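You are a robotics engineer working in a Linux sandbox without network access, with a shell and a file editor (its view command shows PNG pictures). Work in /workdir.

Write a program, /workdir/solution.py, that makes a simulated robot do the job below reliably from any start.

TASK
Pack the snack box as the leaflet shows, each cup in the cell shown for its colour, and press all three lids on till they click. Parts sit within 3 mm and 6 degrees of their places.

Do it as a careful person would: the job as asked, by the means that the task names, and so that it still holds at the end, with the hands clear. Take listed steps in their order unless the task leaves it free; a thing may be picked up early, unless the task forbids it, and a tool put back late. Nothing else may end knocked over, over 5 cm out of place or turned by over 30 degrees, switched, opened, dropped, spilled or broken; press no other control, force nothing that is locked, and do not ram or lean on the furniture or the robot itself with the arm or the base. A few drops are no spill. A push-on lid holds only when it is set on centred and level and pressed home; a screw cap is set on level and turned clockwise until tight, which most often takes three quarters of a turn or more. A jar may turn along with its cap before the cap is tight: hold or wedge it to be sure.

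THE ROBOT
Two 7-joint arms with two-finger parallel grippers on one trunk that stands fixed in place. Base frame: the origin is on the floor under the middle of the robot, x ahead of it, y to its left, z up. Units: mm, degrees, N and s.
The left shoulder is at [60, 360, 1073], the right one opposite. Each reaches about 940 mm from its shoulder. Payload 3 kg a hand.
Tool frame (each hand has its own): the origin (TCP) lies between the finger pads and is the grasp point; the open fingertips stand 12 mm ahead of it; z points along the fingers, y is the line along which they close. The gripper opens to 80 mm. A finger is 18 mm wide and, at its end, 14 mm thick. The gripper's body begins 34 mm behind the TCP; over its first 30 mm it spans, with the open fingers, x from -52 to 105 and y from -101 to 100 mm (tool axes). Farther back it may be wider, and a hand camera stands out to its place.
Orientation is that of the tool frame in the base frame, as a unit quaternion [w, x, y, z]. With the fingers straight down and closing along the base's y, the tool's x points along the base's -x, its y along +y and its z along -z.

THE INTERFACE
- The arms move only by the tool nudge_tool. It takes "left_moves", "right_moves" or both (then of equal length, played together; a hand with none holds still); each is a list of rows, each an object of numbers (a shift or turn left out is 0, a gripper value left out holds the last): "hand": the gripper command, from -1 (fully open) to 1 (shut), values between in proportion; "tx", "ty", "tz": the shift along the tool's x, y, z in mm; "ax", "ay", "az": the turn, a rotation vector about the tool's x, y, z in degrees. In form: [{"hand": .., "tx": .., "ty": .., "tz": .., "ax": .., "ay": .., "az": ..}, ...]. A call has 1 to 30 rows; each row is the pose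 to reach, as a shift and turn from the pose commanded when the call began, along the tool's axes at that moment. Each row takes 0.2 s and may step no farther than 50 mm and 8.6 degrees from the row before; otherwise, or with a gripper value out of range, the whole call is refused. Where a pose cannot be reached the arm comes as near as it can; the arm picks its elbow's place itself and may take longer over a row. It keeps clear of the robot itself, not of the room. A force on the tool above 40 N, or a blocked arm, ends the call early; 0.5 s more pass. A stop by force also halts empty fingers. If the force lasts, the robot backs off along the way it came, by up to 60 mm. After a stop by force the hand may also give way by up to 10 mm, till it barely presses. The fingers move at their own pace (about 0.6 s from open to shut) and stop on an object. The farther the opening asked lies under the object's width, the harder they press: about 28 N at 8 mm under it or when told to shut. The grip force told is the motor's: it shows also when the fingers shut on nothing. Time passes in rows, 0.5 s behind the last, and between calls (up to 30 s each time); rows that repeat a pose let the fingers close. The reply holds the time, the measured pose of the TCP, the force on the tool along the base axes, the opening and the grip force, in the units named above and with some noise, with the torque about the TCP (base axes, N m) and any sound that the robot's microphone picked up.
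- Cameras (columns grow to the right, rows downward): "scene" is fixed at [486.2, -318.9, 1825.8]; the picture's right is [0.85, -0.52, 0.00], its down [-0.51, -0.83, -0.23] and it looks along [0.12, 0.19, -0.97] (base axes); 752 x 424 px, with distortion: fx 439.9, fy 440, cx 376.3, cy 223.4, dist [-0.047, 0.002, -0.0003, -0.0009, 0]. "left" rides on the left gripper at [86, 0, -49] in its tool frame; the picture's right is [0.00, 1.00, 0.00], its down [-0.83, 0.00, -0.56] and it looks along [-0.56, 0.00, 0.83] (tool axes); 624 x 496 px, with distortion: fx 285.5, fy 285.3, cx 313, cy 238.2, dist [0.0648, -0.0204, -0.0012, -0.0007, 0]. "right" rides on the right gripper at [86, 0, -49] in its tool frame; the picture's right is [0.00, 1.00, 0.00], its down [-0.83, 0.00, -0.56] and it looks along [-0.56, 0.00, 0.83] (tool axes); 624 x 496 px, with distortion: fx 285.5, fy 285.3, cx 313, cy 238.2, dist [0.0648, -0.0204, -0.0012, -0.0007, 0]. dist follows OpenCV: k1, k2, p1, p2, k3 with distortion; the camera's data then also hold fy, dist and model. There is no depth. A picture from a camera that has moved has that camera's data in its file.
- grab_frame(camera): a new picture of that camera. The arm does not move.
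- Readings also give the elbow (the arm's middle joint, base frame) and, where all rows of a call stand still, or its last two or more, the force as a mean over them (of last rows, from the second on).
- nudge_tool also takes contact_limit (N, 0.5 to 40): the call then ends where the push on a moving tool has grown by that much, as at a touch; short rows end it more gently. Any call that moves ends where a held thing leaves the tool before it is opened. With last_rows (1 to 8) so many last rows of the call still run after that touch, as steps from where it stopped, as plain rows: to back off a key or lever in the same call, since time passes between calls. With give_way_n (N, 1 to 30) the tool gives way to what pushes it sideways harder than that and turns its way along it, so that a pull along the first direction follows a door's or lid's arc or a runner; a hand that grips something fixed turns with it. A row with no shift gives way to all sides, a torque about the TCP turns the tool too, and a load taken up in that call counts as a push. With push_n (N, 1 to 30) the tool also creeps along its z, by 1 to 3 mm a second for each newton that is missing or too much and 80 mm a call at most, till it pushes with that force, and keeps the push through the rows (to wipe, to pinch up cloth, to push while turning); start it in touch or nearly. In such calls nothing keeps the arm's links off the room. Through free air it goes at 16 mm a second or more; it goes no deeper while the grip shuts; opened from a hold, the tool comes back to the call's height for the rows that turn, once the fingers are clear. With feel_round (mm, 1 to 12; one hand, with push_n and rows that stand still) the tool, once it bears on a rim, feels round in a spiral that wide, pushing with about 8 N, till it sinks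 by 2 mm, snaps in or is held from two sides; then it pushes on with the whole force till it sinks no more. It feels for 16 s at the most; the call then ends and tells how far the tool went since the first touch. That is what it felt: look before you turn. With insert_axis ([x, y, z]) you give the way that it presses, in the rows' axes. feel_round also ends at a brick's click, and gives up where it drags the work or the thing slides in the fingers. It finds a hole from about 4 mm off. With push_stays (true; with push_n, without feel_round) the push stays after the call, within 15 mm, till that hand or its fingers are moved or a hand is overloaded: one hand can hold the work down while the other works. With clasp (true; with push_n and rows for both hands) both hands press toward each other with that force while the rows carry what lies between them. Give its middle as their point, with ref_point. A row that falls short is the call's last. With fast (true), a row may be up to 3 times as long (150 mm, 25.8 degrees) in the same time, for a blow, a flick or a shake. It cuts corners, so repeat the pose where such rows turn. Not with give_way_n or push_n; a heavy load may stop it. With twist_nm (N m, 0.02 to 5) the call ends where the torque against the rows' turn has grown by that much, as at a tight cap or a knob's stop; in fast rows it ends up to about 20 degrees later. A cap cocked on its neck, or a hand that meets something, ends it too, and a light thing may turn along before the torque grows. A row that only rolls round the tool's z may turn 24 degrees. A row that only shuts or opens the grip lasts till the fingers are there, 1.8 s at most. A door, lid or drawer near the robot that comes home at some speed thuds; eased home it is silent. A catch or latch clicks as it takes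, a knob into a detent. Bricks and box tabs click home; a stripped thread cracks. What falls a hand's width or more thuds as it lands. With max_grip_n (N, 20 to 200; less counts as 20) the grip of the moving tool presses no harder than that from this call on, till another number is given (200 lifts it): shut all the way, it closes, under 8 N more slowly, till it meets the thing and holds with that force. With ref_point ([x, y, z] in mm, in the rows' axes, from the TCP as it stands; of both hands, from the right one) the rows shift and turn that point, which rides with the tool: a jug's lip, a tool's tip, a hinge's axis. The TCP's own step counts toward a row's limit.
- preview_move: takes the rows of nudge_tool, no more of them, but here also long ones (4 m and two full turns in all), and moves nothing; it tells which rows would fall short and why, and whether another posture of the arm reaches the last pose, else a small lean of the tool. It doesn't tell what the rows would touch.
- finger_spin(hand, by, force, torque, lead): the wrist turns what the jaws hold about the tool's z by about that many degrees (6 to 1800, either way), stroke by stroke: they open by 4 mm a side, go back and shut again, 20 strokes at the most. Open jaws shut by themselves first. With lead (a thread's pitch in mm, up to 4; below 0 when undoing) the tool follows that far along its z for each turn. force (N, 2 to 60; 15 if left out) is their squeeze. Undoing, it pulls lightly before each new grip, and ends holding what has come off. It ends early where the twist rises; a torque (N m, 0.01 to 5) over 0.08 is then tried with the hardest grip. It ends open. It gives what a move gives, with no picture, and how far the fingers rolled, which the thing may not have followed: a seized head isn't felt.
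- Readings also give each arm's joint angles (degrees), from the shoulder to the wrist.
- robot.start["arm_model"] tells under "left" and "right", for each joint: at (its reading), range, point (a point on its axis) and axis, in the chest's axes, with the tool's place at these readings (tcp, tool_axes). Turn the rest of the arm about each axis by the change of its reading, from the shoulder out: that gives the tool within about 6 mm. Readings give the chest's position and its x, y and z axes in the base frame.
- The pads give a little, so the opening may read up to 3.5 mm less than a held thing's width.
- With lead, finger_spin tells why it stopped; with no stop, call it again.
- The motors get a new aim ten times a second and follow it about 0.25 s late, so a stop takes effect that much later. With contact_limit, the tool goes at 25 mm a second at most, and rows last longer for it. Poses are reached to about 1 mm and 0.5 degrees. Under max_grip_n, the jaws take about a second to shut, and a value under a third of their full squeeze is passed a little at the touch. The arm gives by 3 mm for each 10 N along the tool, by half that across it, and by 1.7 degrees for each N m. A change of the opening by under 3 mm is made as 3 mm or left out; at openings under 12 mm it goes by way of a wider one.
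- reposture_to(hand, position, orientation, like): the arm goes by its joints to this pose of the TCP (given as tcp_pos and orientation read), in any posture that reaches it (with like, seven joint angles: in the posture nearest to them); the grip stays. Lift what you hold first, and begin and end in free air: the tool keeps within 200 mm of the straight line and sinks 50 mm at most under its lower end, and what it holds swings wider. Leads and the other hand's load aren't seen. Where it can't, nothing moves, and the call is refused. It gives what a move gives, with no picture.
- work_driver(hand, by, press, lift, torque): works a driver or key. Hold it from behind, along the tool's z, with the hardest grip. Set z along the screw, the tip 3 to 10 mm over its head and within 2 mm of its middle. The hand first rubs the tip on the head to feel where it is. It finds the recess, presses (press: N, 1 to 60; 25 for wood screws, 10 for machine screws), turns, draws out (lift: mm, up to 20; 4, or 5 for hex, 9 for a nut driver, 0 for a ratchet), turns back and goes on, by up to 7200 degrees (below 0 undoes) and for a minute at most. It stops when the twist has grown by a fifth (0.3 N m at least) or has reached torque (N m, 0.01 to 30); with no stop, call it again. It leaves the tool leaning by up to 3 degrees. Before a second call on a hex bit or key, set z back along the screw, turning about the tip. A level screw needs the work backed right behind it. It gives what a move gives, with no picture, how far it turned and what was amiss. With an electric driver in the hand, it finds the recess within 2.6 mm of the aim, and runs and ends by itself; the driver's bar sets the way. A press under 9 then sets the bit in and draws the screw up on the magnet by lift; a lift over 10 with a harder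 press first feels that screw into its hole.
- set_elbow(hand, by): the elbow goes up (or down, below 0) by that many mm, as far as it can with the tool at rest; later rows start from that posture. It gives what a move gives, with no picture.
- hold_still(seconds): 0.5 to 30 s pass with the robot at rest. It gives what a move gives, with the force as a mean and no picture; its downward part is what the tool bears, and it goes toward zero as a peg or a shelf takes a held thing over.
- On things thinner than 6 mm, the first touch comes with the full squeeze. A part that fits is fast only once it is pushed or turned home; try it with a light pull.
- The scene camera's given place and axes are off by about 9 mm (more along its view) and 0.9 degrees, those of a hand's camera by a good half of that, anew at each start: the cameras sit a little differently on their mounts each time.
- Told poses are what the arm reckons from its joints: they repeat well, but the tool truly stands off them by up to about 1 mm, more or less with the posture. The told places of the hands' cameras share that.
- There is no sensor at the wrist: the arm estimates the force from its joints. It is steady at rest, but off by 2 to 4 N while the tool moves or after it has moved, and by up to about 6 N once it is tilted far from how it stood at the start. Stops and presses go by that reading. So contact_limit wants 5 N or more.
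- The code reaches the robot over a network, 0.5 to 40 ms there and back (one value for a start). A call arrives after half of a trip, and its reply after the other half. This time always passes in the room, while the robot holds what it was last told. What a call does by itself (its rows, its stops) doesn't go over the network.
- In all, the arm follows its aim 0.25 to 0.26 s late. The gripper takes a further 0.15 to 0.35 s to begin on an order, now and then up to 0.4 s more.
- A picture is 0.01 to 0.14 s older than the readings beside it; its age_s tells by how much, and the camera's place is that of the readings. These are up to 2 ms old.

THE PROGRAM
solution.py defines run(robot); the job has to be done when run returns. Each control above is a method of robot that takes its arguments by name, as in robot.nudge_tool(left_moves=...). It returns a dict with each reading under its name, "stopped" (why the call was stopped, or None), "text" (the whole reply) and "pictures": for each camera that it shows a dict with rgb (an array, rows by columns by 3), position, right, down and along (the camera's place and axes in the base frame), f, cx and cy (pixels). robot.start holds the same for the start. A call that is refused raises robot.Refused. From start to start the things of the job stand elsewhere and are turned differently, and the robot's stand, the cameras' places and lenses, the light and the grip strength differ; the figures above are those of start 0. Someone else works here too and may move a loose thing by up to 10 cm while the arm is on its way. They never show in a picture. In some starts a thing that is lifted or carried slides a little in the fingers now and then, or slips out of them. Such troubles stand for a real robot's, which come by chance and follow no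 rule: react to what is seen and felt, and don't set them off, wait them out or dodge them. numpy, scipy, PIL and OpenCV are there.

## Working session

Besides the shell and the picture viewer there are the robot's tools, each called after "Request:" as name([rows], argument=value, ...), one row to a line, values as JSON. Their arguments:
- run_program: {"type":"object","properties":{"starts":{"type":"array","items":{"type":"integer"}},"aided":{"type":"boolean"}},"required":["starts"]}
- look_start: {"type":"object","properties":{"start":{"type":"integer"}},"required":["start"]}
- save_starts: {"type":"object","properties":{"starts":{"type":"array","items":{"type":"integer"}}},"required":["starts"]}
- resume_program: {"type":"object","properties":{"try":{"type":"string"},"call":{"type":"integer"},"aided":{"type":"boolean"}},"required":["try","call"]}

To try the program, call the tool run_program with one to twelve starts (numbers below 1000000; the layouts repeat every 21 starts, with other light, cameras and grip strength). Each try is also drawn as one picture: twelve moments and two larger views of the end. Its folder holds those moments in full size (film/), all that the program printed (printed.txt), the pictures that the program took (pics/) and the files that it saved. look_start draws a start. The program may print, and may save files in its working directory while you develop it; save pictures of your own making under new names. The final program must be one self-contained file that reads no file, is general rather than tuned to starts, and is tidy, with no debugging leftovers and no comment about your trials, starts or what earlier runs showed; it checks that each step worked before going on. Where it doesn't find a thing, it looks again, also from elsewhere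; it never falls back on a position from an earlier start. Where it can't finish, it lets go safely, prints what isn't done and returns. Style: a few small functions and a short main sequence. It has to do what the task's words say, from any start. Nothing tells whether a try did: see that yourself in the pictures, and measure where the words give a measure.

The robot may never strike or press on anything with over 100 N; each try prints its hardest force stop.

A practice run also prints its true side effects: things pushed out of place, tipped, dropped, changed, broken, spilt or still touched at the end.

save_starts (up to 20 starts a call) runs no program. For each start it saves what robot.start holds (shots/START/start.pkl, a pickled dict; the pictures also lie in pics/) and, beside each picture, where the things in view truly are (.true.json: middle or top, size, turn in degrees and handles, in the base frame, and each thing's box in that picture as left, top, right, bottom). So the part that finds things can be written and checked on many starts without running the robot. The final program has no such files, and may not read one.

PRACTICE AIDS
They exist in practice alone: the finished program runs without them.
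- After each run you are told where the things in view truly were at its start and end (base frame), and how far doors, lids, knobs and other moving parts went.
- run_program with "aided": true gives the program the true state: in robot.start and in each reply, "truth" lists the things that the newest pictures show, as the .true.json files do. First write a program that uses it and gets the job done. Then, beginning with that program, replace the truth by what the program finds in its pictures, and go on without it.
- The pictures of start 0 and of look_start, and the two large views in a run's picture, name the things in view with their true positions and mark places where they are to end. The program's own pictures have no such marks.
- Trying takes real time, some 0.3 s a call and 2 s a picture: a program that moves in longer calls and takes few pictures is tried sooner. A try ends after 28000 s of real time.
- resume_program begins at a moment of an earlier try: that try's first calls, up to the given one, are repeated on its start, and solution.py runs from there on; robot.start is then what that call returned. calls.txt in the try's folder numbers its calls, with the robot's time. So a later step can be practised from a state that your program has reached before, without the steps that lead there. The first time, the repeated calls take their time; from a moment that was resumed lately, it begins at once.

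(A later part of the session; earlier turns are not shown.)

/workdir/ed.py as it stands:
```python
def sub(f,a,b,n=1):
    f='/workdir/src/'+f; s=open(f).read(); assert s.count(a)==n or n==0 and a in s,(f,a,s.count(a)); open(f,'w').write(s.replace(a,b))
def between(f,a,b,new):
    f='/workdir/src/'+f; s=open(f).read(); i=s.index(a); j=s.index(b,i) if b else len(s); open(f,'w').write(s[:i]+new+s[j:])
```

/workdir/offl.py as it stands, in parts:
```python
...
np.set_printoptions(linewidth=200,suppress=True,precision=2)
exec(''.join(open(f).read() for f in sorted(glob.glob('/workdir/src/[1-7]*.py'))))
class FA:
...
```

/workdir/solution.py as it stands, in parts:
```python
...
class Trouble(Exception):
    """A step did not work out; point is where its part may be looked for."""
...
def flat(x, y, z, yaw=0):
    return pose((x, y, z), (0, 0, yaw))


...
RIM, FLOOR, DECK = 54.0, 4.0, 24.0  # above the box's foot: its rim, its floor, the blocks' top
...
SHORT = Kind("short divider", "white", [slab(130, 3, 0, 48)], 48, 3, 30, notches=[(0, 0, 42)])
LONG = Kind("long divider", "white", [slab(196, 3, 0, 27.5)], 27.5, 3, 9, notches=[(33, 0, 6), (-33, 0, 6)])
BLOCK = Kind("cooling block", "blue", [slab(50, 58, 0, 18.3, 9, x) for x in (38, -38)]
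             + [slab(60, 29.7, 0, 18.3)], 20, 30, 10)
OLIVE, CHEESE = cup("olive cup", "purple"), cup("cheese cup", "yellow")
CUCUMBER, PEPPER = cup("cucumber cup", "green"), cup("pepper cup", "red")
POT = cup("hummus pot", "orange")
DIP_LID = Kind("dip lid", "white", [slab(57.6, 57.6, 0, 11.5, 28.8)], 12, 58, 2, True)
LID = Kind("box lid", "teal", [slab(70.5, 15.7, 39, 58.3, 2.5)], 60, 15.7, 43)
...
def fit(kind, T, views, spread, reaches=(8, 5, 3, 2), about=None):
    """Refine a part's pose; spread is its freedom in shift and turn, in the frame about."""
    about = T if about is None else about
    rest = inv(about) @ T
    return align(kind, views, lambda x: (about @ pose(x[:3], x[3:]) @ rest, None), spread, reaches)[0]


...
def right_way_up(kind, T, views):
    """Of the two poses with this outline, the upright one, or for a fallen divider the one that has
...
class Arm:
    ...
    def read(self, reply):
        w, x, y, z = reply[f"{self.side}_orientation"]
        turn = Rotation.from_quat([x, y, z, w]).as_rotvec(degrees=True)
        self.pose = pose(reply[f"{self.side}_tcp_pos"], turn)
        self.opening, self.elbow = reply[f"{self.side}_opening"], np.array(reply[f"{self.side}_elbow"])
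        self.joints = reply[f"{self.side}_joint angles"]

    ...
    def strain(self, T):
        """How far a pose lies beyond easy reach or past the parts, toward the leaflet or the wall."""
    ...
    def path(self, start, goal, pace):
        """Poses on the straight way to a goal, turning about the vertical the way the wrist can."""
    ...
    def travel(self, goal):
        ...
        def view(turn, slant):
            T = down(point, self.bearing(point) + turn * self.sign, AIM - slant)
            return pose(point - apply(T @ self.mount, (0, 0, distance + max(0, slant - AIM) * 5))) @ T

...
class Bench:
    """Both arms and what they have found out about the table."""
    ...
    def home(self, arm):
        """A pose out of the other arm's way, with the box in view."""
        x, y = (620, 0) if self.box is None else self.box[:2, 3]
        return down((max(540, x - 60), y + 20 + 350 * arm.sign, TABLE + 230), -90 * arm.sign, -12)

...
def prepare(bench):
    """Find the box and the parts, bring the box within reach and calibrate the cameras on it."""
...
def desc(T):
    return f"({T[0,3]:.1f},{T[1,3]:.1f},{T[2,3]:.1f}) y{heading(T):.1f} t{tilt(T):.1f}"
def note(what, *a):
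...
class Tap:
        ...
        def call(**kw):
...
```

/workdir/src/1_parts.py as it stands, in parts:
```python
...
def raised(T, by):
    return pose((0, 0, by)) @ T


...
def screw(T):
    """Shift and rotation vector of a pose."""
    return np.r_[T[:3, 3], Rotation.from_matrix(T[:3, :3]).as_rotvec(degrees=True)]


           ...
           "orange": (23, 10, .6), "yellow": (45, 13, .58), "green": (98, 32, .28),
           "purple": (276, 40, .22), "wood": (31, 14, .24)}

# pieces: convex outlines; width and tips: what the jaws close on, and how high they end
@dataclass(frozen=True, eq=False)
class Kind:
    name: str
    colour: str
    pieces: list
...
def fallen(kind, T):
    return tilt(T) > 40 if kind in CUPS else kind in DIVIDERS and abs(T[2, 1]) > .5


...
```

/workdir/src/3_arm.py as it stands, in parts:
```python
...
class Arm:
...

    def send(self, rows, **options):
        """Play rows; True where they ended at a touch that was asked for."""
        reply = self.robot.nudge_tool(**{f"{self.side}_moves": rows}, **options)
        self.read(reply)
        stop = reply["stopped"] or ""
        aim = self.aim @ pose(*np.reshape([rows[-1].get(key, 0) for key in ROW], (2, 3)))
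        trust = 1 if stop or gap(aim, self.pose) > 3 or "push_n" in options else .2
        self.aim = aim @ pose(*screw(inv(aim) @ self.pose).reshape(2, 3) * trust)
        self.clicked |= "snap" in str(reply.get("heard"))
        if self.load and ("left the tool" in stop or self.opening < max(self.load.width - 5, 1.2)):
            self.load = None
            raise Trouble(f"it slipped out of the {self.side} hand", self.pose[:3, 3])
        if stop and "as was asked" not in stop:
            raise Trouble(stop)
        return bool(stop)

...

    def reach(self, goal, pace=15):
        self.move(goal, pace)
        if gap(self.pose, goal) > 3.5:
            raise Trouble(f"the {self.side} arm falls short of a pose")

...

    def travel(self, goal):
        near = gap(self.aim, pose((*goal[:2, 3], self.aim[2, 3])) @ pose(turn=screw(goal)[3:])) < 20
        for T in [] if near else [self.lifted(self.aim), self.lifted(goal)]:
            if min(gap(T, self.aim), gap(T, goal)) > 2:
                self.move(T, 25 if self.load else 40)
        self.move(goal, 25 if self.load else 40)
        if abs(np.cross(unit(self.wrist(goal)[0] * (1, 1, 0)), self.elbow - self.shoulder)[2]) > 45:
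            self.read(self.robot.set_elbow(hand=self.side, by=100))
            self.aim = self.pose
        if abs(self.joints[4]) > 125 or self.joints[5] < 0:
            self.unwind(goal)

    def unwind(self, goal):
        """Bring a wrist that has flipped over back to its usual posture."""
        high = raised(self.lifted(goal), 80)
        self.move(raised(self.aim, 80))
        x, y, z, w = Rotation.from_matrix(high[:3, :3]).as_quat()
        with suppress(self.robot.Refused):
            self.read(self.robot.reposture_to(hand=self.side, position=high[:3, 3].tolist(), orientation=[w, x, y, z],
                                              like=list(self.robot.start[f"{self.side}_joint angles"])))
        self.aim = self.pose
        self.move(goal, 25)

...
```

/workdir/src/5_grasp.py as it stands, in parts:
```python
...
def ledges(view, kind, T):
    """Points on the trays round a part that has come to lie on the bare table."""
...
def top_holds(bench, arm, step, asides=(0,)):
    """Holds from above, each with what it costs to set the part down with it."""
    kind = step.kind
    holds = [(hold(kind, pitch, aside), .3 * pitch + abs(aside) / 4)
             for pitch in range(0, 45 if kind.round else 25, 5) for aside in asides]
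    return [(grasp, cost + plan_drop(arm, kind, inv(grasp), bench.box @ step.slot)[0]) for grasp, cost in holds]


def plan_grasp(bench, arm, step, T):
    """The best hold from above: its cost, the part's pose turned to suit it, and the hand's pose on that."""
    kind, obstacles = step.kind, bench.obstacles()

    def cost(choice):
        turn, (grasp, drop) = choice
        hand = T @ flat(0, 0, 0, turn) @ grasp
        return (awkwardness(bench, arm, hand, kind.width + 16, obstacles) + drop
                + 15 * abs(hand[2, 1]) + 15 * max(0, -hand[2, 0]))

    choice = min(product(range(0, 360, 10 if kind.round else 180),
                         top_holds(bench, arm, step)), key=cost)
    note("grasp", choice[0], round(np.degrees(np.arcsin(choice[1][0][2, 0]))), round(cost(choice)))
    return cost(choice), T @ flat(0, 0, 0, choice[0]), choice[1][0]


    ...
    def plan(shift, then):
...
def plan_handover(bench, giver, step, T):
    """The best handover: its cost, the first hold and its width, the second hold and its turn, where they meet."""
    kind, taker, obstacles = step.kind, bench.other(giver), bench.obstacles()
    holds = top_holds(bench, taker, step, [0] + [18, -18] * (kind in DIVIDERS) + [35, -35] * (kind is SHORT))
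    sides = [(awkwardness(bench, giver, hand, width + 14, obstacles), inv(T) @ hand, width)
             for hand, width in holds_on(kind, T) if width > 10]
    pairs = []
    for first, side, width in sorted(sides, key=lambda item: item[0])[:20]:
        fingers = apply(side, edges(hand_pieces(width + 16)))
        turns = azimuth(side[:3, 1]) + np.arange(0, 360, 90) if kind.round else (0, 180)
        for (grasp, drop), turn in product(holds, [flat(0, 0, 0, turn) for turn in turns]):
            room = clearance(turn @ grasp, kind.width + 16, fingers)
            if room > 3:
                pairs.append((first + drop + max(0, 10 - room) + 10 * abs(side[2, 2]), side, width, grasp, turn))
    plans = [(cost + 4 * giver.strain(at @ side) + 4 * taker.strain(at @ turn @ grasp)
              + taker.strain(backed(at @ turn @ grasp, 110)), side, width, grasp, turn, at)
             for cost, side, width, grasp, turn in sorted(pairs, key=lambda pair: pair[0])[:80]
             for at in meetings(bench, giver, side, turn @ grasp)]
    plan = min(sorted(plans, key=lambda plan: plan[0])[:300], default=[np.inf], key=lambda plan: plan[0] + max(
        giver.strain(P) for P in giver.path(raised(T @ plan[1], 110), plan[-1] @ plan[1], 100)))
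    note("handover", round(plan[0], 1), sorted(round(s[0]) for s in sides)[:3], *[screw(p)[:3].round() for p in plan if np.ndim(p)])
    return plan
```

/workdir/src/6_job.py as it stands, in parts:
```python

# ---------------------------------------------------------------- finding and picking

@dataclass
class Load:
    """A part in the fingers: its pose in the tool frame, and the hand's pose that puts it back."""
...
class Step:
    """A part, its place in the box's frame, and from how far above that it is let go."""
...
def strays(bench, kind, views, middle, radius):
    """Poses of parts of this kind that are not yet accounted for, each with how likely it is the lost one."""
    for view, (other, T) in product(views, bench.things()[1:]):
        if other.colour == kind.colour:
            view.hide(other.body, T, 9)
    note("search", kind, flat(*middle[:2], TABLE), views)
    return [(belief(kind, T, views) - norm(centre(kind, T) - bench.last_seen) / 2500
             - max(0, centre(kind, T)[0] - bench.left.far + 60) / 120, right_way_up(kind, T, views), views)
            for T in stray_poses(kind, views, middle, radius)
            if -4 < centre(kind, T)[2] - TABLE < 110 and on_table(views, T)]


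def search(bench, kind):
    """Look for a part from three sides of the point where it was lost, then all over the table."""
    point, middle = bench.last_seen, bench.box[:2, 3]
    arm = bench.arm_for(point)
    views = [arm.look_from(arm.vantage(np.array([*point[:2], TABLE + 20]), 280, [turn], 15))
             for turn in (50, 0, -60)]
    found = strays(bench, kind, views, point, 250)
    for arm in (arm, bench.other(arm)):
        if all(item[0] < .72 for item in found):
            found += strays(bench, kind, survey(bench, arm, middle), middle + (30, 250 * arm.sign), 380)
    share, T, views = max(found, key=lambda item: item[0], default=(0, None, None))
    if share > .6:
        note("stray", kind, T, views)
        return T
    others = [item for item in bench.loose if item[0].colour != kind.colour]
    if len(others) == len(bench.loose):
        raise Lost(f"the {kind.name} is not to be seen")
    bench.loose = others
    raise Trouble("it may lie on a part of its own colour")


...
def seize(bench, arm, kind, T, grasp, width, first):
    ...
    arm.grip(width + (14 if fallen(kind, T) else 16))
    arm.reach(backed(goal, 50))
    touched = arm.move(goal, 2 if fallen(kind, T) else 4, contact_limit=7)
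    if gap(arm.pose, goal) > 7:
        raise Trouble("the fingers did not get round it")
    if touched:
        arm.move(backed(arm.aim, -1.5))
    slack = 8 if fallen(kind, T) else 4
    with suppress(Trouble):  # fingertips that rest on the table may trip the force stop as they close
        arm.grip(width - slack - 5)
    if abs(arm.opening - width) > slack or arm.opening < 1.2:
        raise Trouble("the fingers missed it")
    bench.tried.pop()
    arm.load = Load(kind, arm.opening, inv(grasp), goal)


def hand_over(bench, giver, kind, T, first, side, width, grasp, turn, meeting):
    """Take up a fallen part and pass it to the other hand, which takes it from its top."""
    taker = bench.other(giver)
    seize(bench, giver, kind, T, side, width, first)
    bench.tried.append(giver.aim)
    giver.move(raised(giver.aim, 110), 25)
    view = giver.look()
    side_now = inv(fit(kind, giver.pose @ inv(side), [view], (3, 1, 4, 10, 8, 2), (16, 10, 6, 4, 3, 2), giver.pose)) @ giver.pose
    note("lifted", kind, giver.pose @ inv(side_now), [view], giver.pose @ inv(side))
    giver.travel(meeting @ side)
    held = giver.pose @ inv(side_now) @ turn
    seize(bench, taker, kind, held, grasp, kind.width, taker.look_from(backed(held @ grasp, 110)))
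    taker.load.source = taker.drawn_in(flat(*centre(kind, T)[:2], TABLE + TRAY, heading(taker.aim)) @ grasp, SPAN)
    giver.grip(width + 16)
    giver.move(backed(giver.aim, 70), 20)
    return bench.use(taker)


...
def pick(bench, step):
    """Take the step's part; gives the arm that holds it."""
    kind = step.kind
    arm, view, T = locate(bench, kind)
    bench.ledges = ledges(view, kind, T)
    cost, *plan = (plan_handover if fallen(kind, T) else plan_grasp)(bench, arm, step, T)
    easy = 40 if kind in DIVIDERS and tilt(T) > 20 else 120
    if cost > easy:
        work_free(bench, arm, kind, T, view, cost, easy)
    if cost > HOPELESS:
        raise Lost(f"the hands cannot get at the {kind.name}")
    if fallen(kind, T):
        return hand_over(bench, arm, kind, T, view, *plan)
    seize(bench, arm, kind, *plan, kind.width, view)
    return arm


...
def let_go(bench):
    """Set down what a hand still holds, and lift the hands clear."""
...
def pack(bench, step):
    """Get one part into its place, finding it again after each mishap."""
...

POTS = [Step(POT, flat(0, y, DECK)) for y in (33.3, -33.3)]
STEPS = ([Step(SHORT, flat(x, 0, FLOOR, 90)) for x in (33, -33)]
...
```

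```bash
cd /workdir && cp -r src src_bak_024 && cat > tmp/e.py <<'E'
from ed import *
# drop the views that were only kept for the log
sub('6_job.py','right_way_up(kind, T, views), views)','right_way_up(kind, T, views))')
sub('6_job.py','''    share, T, views = max(found, key=lambda item: item[0], default=(0, None, None))
''','''    share, T = max(found, key=lambda item: item[0], default=(0, None))
''')
sub('6_job.py','''        note("stray", kind, T, views)
''','''        note("stray", kind, T, views)
''')
sub('6_job.py','''    side_now = inv(fit(kind, giver.pose @ inv(side), [view], (3, 1, 4, 10, 8, 2), (16, 10, 6, 4, 3, 2), giver.pose)) @ giver.pose
    note("lifted", kind, giver.pose @ inv(side_now), [view], giver.pose @ inv(side))
    giver.travel(meeting @ side)
    held = giver.pose @ inv(side_now) @ turn
''','''    lifted = fit(kind, view.hand @ inv(side), [view], (3, 1, 4, 10, 8, 2), (16, 10, 6, 4, 3, 2), view.hand)
    note("lifted", kind, lifted, [view], giver.pose @ inv(side))
    giver.travel(meeting @ side)
    held = giver.pose @ inv(view.hand) @ lifted @ turn
''')
sub('5_grasp.py','''    plan = min(sorted(plans, key=lambda plan: plan[0])[:300], default=[np.inf], key=lambda plan: plan[0] + max(
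        giver.strain(P) for P in giver.path(raised(T @ plan[1], 110), plan[-1] @ plan[1], 100)))
    note("handover", round(plan[0], 1), sorted(round(s[0]) for s in sides)[:3], *[screw(p)[:3].round() for p in plan if np.ndim(p)])
    return plan
''','''
    def with_carry(plan):
        cost, side, *_, at = plan
        return cost + max(map(giver.strain, giver.path(raised(T @ side, 110), at @ side, 100)))

    return min(sorted(plans, key=lambda plan: plan[0])[:300], key=with_carry, default=[np.inf])
''')
sub('6_job.py','''    bench.ledges = ledges(view, kind, T)
    cost, *plan = (plan_handover if fallen(kind, T) else plan_grasp)(bench, arm, step, T)
''','''    bench.ledges = ledges(view, kind, T)
    cost, *plan = (plan_handover if fallen(kind, T) else plan_grasp)(bench, arm, step, T)
    note("plan", round(cost))
''')
sub('5_grasp.py','''    choice = min(product(range(0, 360, 10 if kind.round else 180),
                         top_holds(bench, arm, step)), key=cost)
''','''    choice = min(product(range(0, 360, 10 if kind.round else 180), top_holds(bench, arm, step)), key=cost)
''')
sub('1_parts.py','''           "purple": (276, 40, .22), "wood": (31, 14, .24)}

# pieces: convex outlines; width and tips: what the jaws close on, and how high they end
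@dataclass(frozen=True, eq=False)
class Kind:
''','''           "purple": (276, 40, .22), "wood": (31, 14, .24)}


@dataclass(frozen=True, eq=False)
class Kind:
    """A sort of part: pieces are its convex outlines, width is what the jaws close on, tips how high they end."""
''')
E
python3 tmp/e.py
cat > fin.py <<'E'
import glob,re
s=''.join(open(f).read() for f in sorted(glob.glob('/workdir/src/[1-7]*.py')))
s=re.sub(r'(?m)^ +note\(.*\n','',s)
s=re.sub(r'\n+# ------','\n\n\n# ------',s)
assert 'note(' not in s and 'desc(' not in s
open('/workdir/solution.py','w').write(s)
E
python3 fin.py; python3 -c "import runpy; runpy.run_path('solution.py')"; python3 -m pyflakes solution.py 2>&1 | head; awk 'length>120{print FILENAME": "FNR": "length}' solution.py; wc -l solution.py; grep -n -i -E "trial|start [0-9]|run [0-9]|truth|debug|print" solution.py
```

```text
python3.13: No module named pyflakes
1373 solution.py
1345:            print(f"{step.kind.name}: {trouble}")
1368:        print(f"Stopped, as {reason}. Not done:", ", ".join(s.kind.name for s in STEPS if s not in bench.packed))
```

```bash
cd /workdir && cat > tmp/e.py <<'E'
from ed import *
sub('3_arm.py','''    def send(self, rows, **options):
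        """Play rows; True where they ended at a touch that was asked for."""
        reply = self.robot.nudge_tool(**{f"{self.side}_moves": rows}, **options)
        self.read(reply)
''','''    def call(self, control, **arguments):
        """Use one of the robot's controls and take in the readings."""
        try:
            reply = control(**arguments)
        except self.robot.Refused as refusal:
            raise Trouble(f"a move was refused: {refusal}") from None
        self.read(reply)
        return reply

    def send(self, rows, **options):
        """Play rows; True where they ended at a touch that was asked for."""
        reply = self.call(self.robot.nudge_tool, **{f"{self.side}_moves": rows}, **options)
''')
sub('3_arm.py','''            self.read(self.robot.set_elbow(hand=self.side, by=100))
''','''            with suppress(Trouble):
                self.call(self.robot.set_elbow, hand=self.side, by=100)
''')
sub('3_arm.py','''        with suppress(self.robot.Refused):
            self.read(self.robot.reposture_to(hand=self.side, position=high[:3, 3].tolist(), orientation=[w, x, y, z],
                                              like=list(self.robot.start[f"{self.side}_joint angles"])))
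''','''        with suppress(Trouble):
            self.call(self.robot.reposture_to, hand=self.side, position=high[:3, 3].tolist(),
                      orientation=[w, x, y, z], like=list(self.robot.start[f"{self.side}_joint angles"]))
''')
sub('3_arm.py','''    def travel(self, goal):
''','''    def travel(self, goal):
        """Go to a pose over the table's things, and keep the elbow up and the wrist unflipped there."""
''')
sub('3_arm.py','''    def reach(self, goal, pace=15):
''','''    def reach(self, goal, pace=15):
        """Move, and check that the hand got there."""
''')
between('6_job.py','POTS = [Step',None,'''def stand_clear(bench):
    """End with empty hands, away from the box."""
    with suppress(Trouble):
        let_go(bench)
    for arm in bench.arms:
        with suppress(Trouble):
            arm.travel(bench.home(arm))


# the leaflet's steps in their order, with the places of its view from above
POTS = [Step(POT, flat(0, y, DECK)) for y in (33.3, -33.3)]
STEPS = ([Step(SHORT, flat(x, 0, FLOOR, 90)) for x in (33, -33)]
         + [Step(BLOCK, flat(x, 0, FLOOR, 90), drop) for x, drop in ((-66.3, 42), (0, 24), (66.3, 42))]
         + [Step(LONG, flat(0, 0, DECK))]
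         + [Step(kind, flat(x, y, DECK)) for kind, x, y in (
             (OLIVE, -66.3, 33.3), (CHEESE, 66.3, -33.3), (CUCUMBER, 66.3, 33.3), (PEPPER, -66.3, -33.3))]
         + POTS + [Step(DIP_LID, raised(pot.slot, 36), 2, pot) for pot in POTS]
         + [Step(LID, flat(0, 0, 45), 2)])


def run(robot):
    bench = Bench(robot)
    try:
        prepare(bench)
        for step in STEPS:
            pack(bench, step)
        print("The box is packed and all three lids have clicked.")
    except Exception as reason:
        print(f"Stopped: {reason}. Not done:", ", ".join(s.kind.name for s in STEPS if s not in bench.packed))
    stand_clear(bench)
''')
E
python3 tmp/e.py; python3 fin.py; python3 - <<'E'
import ast,builtins,re
src=open('/workdir/solution.py').read(); tree=ast.parse(src)
defs=[n.name for n in ast.walk(tree) if isinstance(n,(ast.FunctionDef,ast.ClassDef))]
tops=[t.id for n in tree.body if isinstance(n,ast.Assign) for tt in n.targets for t in ast.walk(tt) if isinstance(t,ast.Name)]
imps=[a.asname or a.name for n in tree.body if isinstance(n,(ast.Import,ast.ImportFrom)) for a in n.names]
print('unused:',[d for d in defs+tops+imps if len(re.findall(r'\b'+d+r'\b',src))<2 and d!='__init__'])
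# names that are read but never bound anywhere
bound=set(defs+tops+imps)|set(dir(builtins))|{n.id for n in ast.walk(tree) if isinstance(n,ast.Name) and isinstance(n.ctx,ast.Store)}|{a.arg for a in ast.walk(tree) if isinstance(a,ast.arg)}|{h.name for h in ast.walk(tree) if isinstance(h,ast.ExceptHandler)}
print('unbound:',{n.id for n in ast.walk(tree) if isinstance(n,ast.Name) and n.id not in bound})
for f in ast.walk(tree):
    if isinstance(f,ast.FunctionDef):
        st={n.id for n in ast.walk(f) if isinstance(n,ast.Name) and isinstance(n.ctx,ast.Store)}|{a.arg for a in f.args.args}
        ld={n.id for n in ast.walk(f) if isinstance(n,ast.Name) and isinstance(n.ctx,ast.Load)}
        if st-ld-{'_','self'}: print(f.name,'never reads',st-ld-{'_','self'})
print('longest',sorted((f.end_lineno-f.lineno+1,f.name) for f in ast.walk(tree) if isinstance(f,ast.FunctionDef))[-6:])
E
awk 'length>120{print FNR": "length}' solution.py; sed -n '/^def search/,/^def urgency/p;/^def hand_over/,/^def drag/p' solution.py; grep -n "#" solution.py | grep -v -- "-----"
```

```text
unused: ['run']
unbound: set()
longest [(20, 'pack'), (22, 'border'), (22, 'bring_box'), (24, 'plan_handover'), (28, 'seize'), (33, 'plan_drag')]
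def search(bench, kind):
    """Look for a part from three sides of the point where it was lost, then all over the table."""
    point, middle = bench.last_seen, bench.box[:2, 3]
    arm = bench.arm_for(point)
    views = [arm.look_from(arm.vantage(np.array([*point[:2], TABLE + 20]), 280, [turn], 15))
             for turn in (50, 0, -60)]
    found = strays(bench, kind, views, point, 250)
    for arm in (arm, bench.other(arm)):
        if all(item[0] < .72 for item in found):
            found += strays(bench, kind, survey(bench, arm, middle), middle + (30, 250 * arm.sign), 380)
    share, T = max(found, key=lambda item: item[0], default=(0, None))
    if share > .6:
        return T
    others = [item for item in bench.loose if item[0].colour != kind.colour]
    if len(others) == len(bench.loose):
        raise Lost(f"the {kind.name} is not to be seen")
    bench.loose = others
    raise Trouble("it may lie on a part of its own colour")


def urgency(bench, kind, T):
def hand_over(bench, giver, kind, T, first, side, width, grasp, turn, meeting):
    """Take up a fallen part and pass it to the other hand, which takes it from its top."""
    taker = bench.other(giver)
    seize(bench, giver, kind, T, side, width, first)
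    bench.tried.append(giver.aim)
    giver.move(raised(giver.aim, 110), 25)
    view = giver.look()
    lifted = fit(kind, view.hand @ inv(side), [view], (3, 1, 4, 10, 8, 2), (16, 10, 6, 4, 3, 2), view.hand)
    giver.travel(meeting @ side)
    held = giver.pose @ inv(view.hand) @ lifted @ turn
    seize(bench, taker, kind, held, grasp, kind.width, taker.look_from(backed(held @ grasp, 110)))
    taker.load.source = taker.drawn_in(flat(*centre(kind, T)[:2], TABLE + TRAY, heading(taker.aim)) @ grasp, SPAN)
    giver.grip(width + 16)
    giver.move(backed(giver.aim, 70), 20)
    return bench.use(taker)


def drag(bench, arm, hand, shift):
99:RIM, FLOOR, DECK = 54.0, 4.0, 24.0  # above the box's foot: its rim, its floor, the blocks' top
101:WOOD = np.array([1.28, 1, .7])  # the table's red, green and blue in white light
103:# hue, half the hue range, least saturation
265:    keep = points[:, 2] > 20  # the box's foot is lost in its shadow
459:CLEAR = TABLE + 82  # all that stands on the table ends below this height
460:AIM = 34  # the camera looks across the fingers at this angle
461:TURNS = (0, -60, -120, -170, 60)  # ways to look, from the arm's own bearing
462:SPAN = 712  # the wrist gets this far from the shoulder
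814:HOPELESS = 200  # no hold is tried that costs more
952:        ends = [pose(shift * part + then) @ rest for part in (.6, 1)]  # the part may lag behind the fingers
960:    if kind in DIVIDERS:  # out of a gap lengthwise, to be drawn sideways after that
1106:    with suppress(Trouble):  # fingertips that rest on the table may trip the force stop as they close
1371:# the leaflet's steps in their order, with the places of its view from above
```

Request:
run_program(starts=[58,59])

```text
start 58: the program ran to its end; ended at 771 s after 463 calls; force stops 0; side effects: none; picture: runs/025_start58/film.png
truly, at the start (base frame, mm): snack box middle [636.0, 24.0, 767.0], turned 168.0 degrees; cooling block middle [573.0, 424.0, 758.0], turned 154.0 degrees; cooling block middle [565.0, 314.0, 758.0], turned -93.0 degrees; cooling block middle [515.0, 205.0, 758.0], turned -126.0 degrees; short divider middle [536.0, -211.0, 772.0], turned 3.0 degrees; short divider middle [538.0, -251.0, 772.0], turned 3.0 degrees; long divider middle [575.0, -169.0, 762.0], turned 3.0 degrees; pepper cup middle [591.0, -394.0, 770.0], turned -87.0 degrees; cucumber cup middle [503.0, -315.0, 770.0], turned -87.0 degrees; cheese cup middle [652.0, -311.0, 770.0], turned -1.0 degrees; olive cup middle [507.0, -398.0, 770.0], turned -87.0 degrees; hummus pot middle [664.0, -230.0, 770.0], turned 14.0 degrees; hummus pot middle [675.0, -390.0, 770.0], turned -87.0 degrees; dip lid middle [758.0, -303.0, 754.0], turned -87.0 degrees; dip lid middle [762.0, -386.0, 754.0], turned -87.0 degrees; snack box lid middle [737.0, 306.0, 778.0], turned -93.0 degrees
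truly, at the end (base frame, mm): snack box middle [635.0, 26.0, 767.0], turned 168.0 degrees; cooling block middle [700.0, 11.0, 754.0], turned -12.0 degrees; cooling block middle [634.0, 26.0, 754.0], turned 168.0 degrees; cooling block middle [570.0, 40.0, 754.0], turned 167.0 degrees; short divider middle [667.0, 18.0, 768.0], turned 78.0 degrees; short divider middle [603.0, 33.0, 768.0], turned 78.0 degrees; long divider middle [635.0, 26.0, 778.0], turned -12.0 degrees; pepper cup middle [563.0, 8.0, 786.0], turned -94.0 degrees; cucumber cup middle [707.0, 44.0, 786.0], turned -64.0 degrees; cheese cup middle [693.0, -20.0, 786.0], turned -18.0 degrees; olive cup middle [578.0, 72.0, 786.0], turned -114.0 degrees; hummus pot middle [642.0, 57.0, 786.0], turned -12.0 degrees; hummus pot middle [628.0, -6.0, 786.0], turned -94.0 degrees; dip lid middle [642.0, 57.0, 806.0], turned -104.0 degrees; dip lid middle [628.0, -6.0, 805.0], turned -94.0 degrees; snack box lid middle [635.0, 26.0, 815.0], turned -12.0 degrees
box lid: it is no longer where it was
The box is packed and all three lids have clicked.

start 59: the program ran to its end; ended at 964 s after 580 calls; force stops 0; side effects: none; picture: runs/025_start59/film.png
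truly, at the start (base frame, mm): snack box middle [771.0, 31.0, 767.0], turned 26.0 degrees; cooling block middle [619.0, 398.0, 758.0], turned -90.0 degrees; cooling block middle [618.0, 310.0, 758.0], turned -90.0 degrees; cooling block middle [544.0, 180.0, 757.0], turned 18.0 degrees; short divider middle [594.0, -212.0, 772.0], turned 3.0 degrees; short divider middle [596.0, -252.0, 772.0], turned 3.0 degrees; long divider middle [631.0, -169.0, 762.0], turned 3.0 degrees; pepper cup middle [676.0, -396.0, 770.0], turned -3.0 degrees; cucumber cup middle [562.0, -316.0, 770.0], turned -87.0 degrees; cheese cup middle [646.0, -311.0, 770.0], turned -87.0 degrees; olive cup middle [551.0, -396.0, 770.0], turned 17.0 degrees; hummus pot middle [729.0, -306.0, 770.0], turned -87.0 degrees; hummus pot middle [721.0, -226.0, 770.0], turned -99.0 degrees; dip lid middle [847.0, -292.0, 754.0], turned -34.0 degrees; dip lid middle [778.0, -400.0, 754.0], turned -26.0 degrees; snack box lid middle [790.0, 309.0, 778.0], turned -90.0 degrees
truly, at the end (base frame, mm): snack box middle [665.0, 6.0, 767.0], turned 27.0 degrees; cooling block middle [606.0, -22.0, 754.0], turned -153.0 degrees; cooling block middle [665.0, 7.0, 754.0], turned -154.0 degrees; cooling block middle [724.0, 37.0, 754.0], turned 27.0 degrees; short divider middle [635.0, -8.0, 768.0], turned 117.0 degrees; short divider middle [695.0, 21.0, 768.0], turned 117.0 degrees; long divider middle [666.0, 6.0, 778.0], turned 27.0 degrees; pepper cup middle [709.0, 66.0, 786.0], turned 29.0 degrees; cucumber cup middle [621.0, -54.0, 786.0], turned -81.0 degrees; cheese cup middle [592.0, 7.0, 786.0], turned -64.0 degrees; olive cup middle [740.0, 6.0, 786.0], turned 39.0 degrees; hummus pot middle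 [651.0, 36.0, 786.0], turned -65.0 degrees; hummus pot middle [680.0, -23.0, 786.0], turned -87.0 degrees; dip lid middle [680.0, -23.0, 806.0], turned -12.0 degrees; dip lid middle [652.0, 36.0, 806.0], turned 5.0 degrees; snack box lid middle [665.0, 6.0, 815.0], turned 27.0 degrees
cooling block: it slipped out of the left hand
cucumber cup: it is no longer where it was
cucumber cup: it slipped out of the right hand
cucumber cup: it slipped out of the right hand
The box is packed and all three lids have clicked.
```

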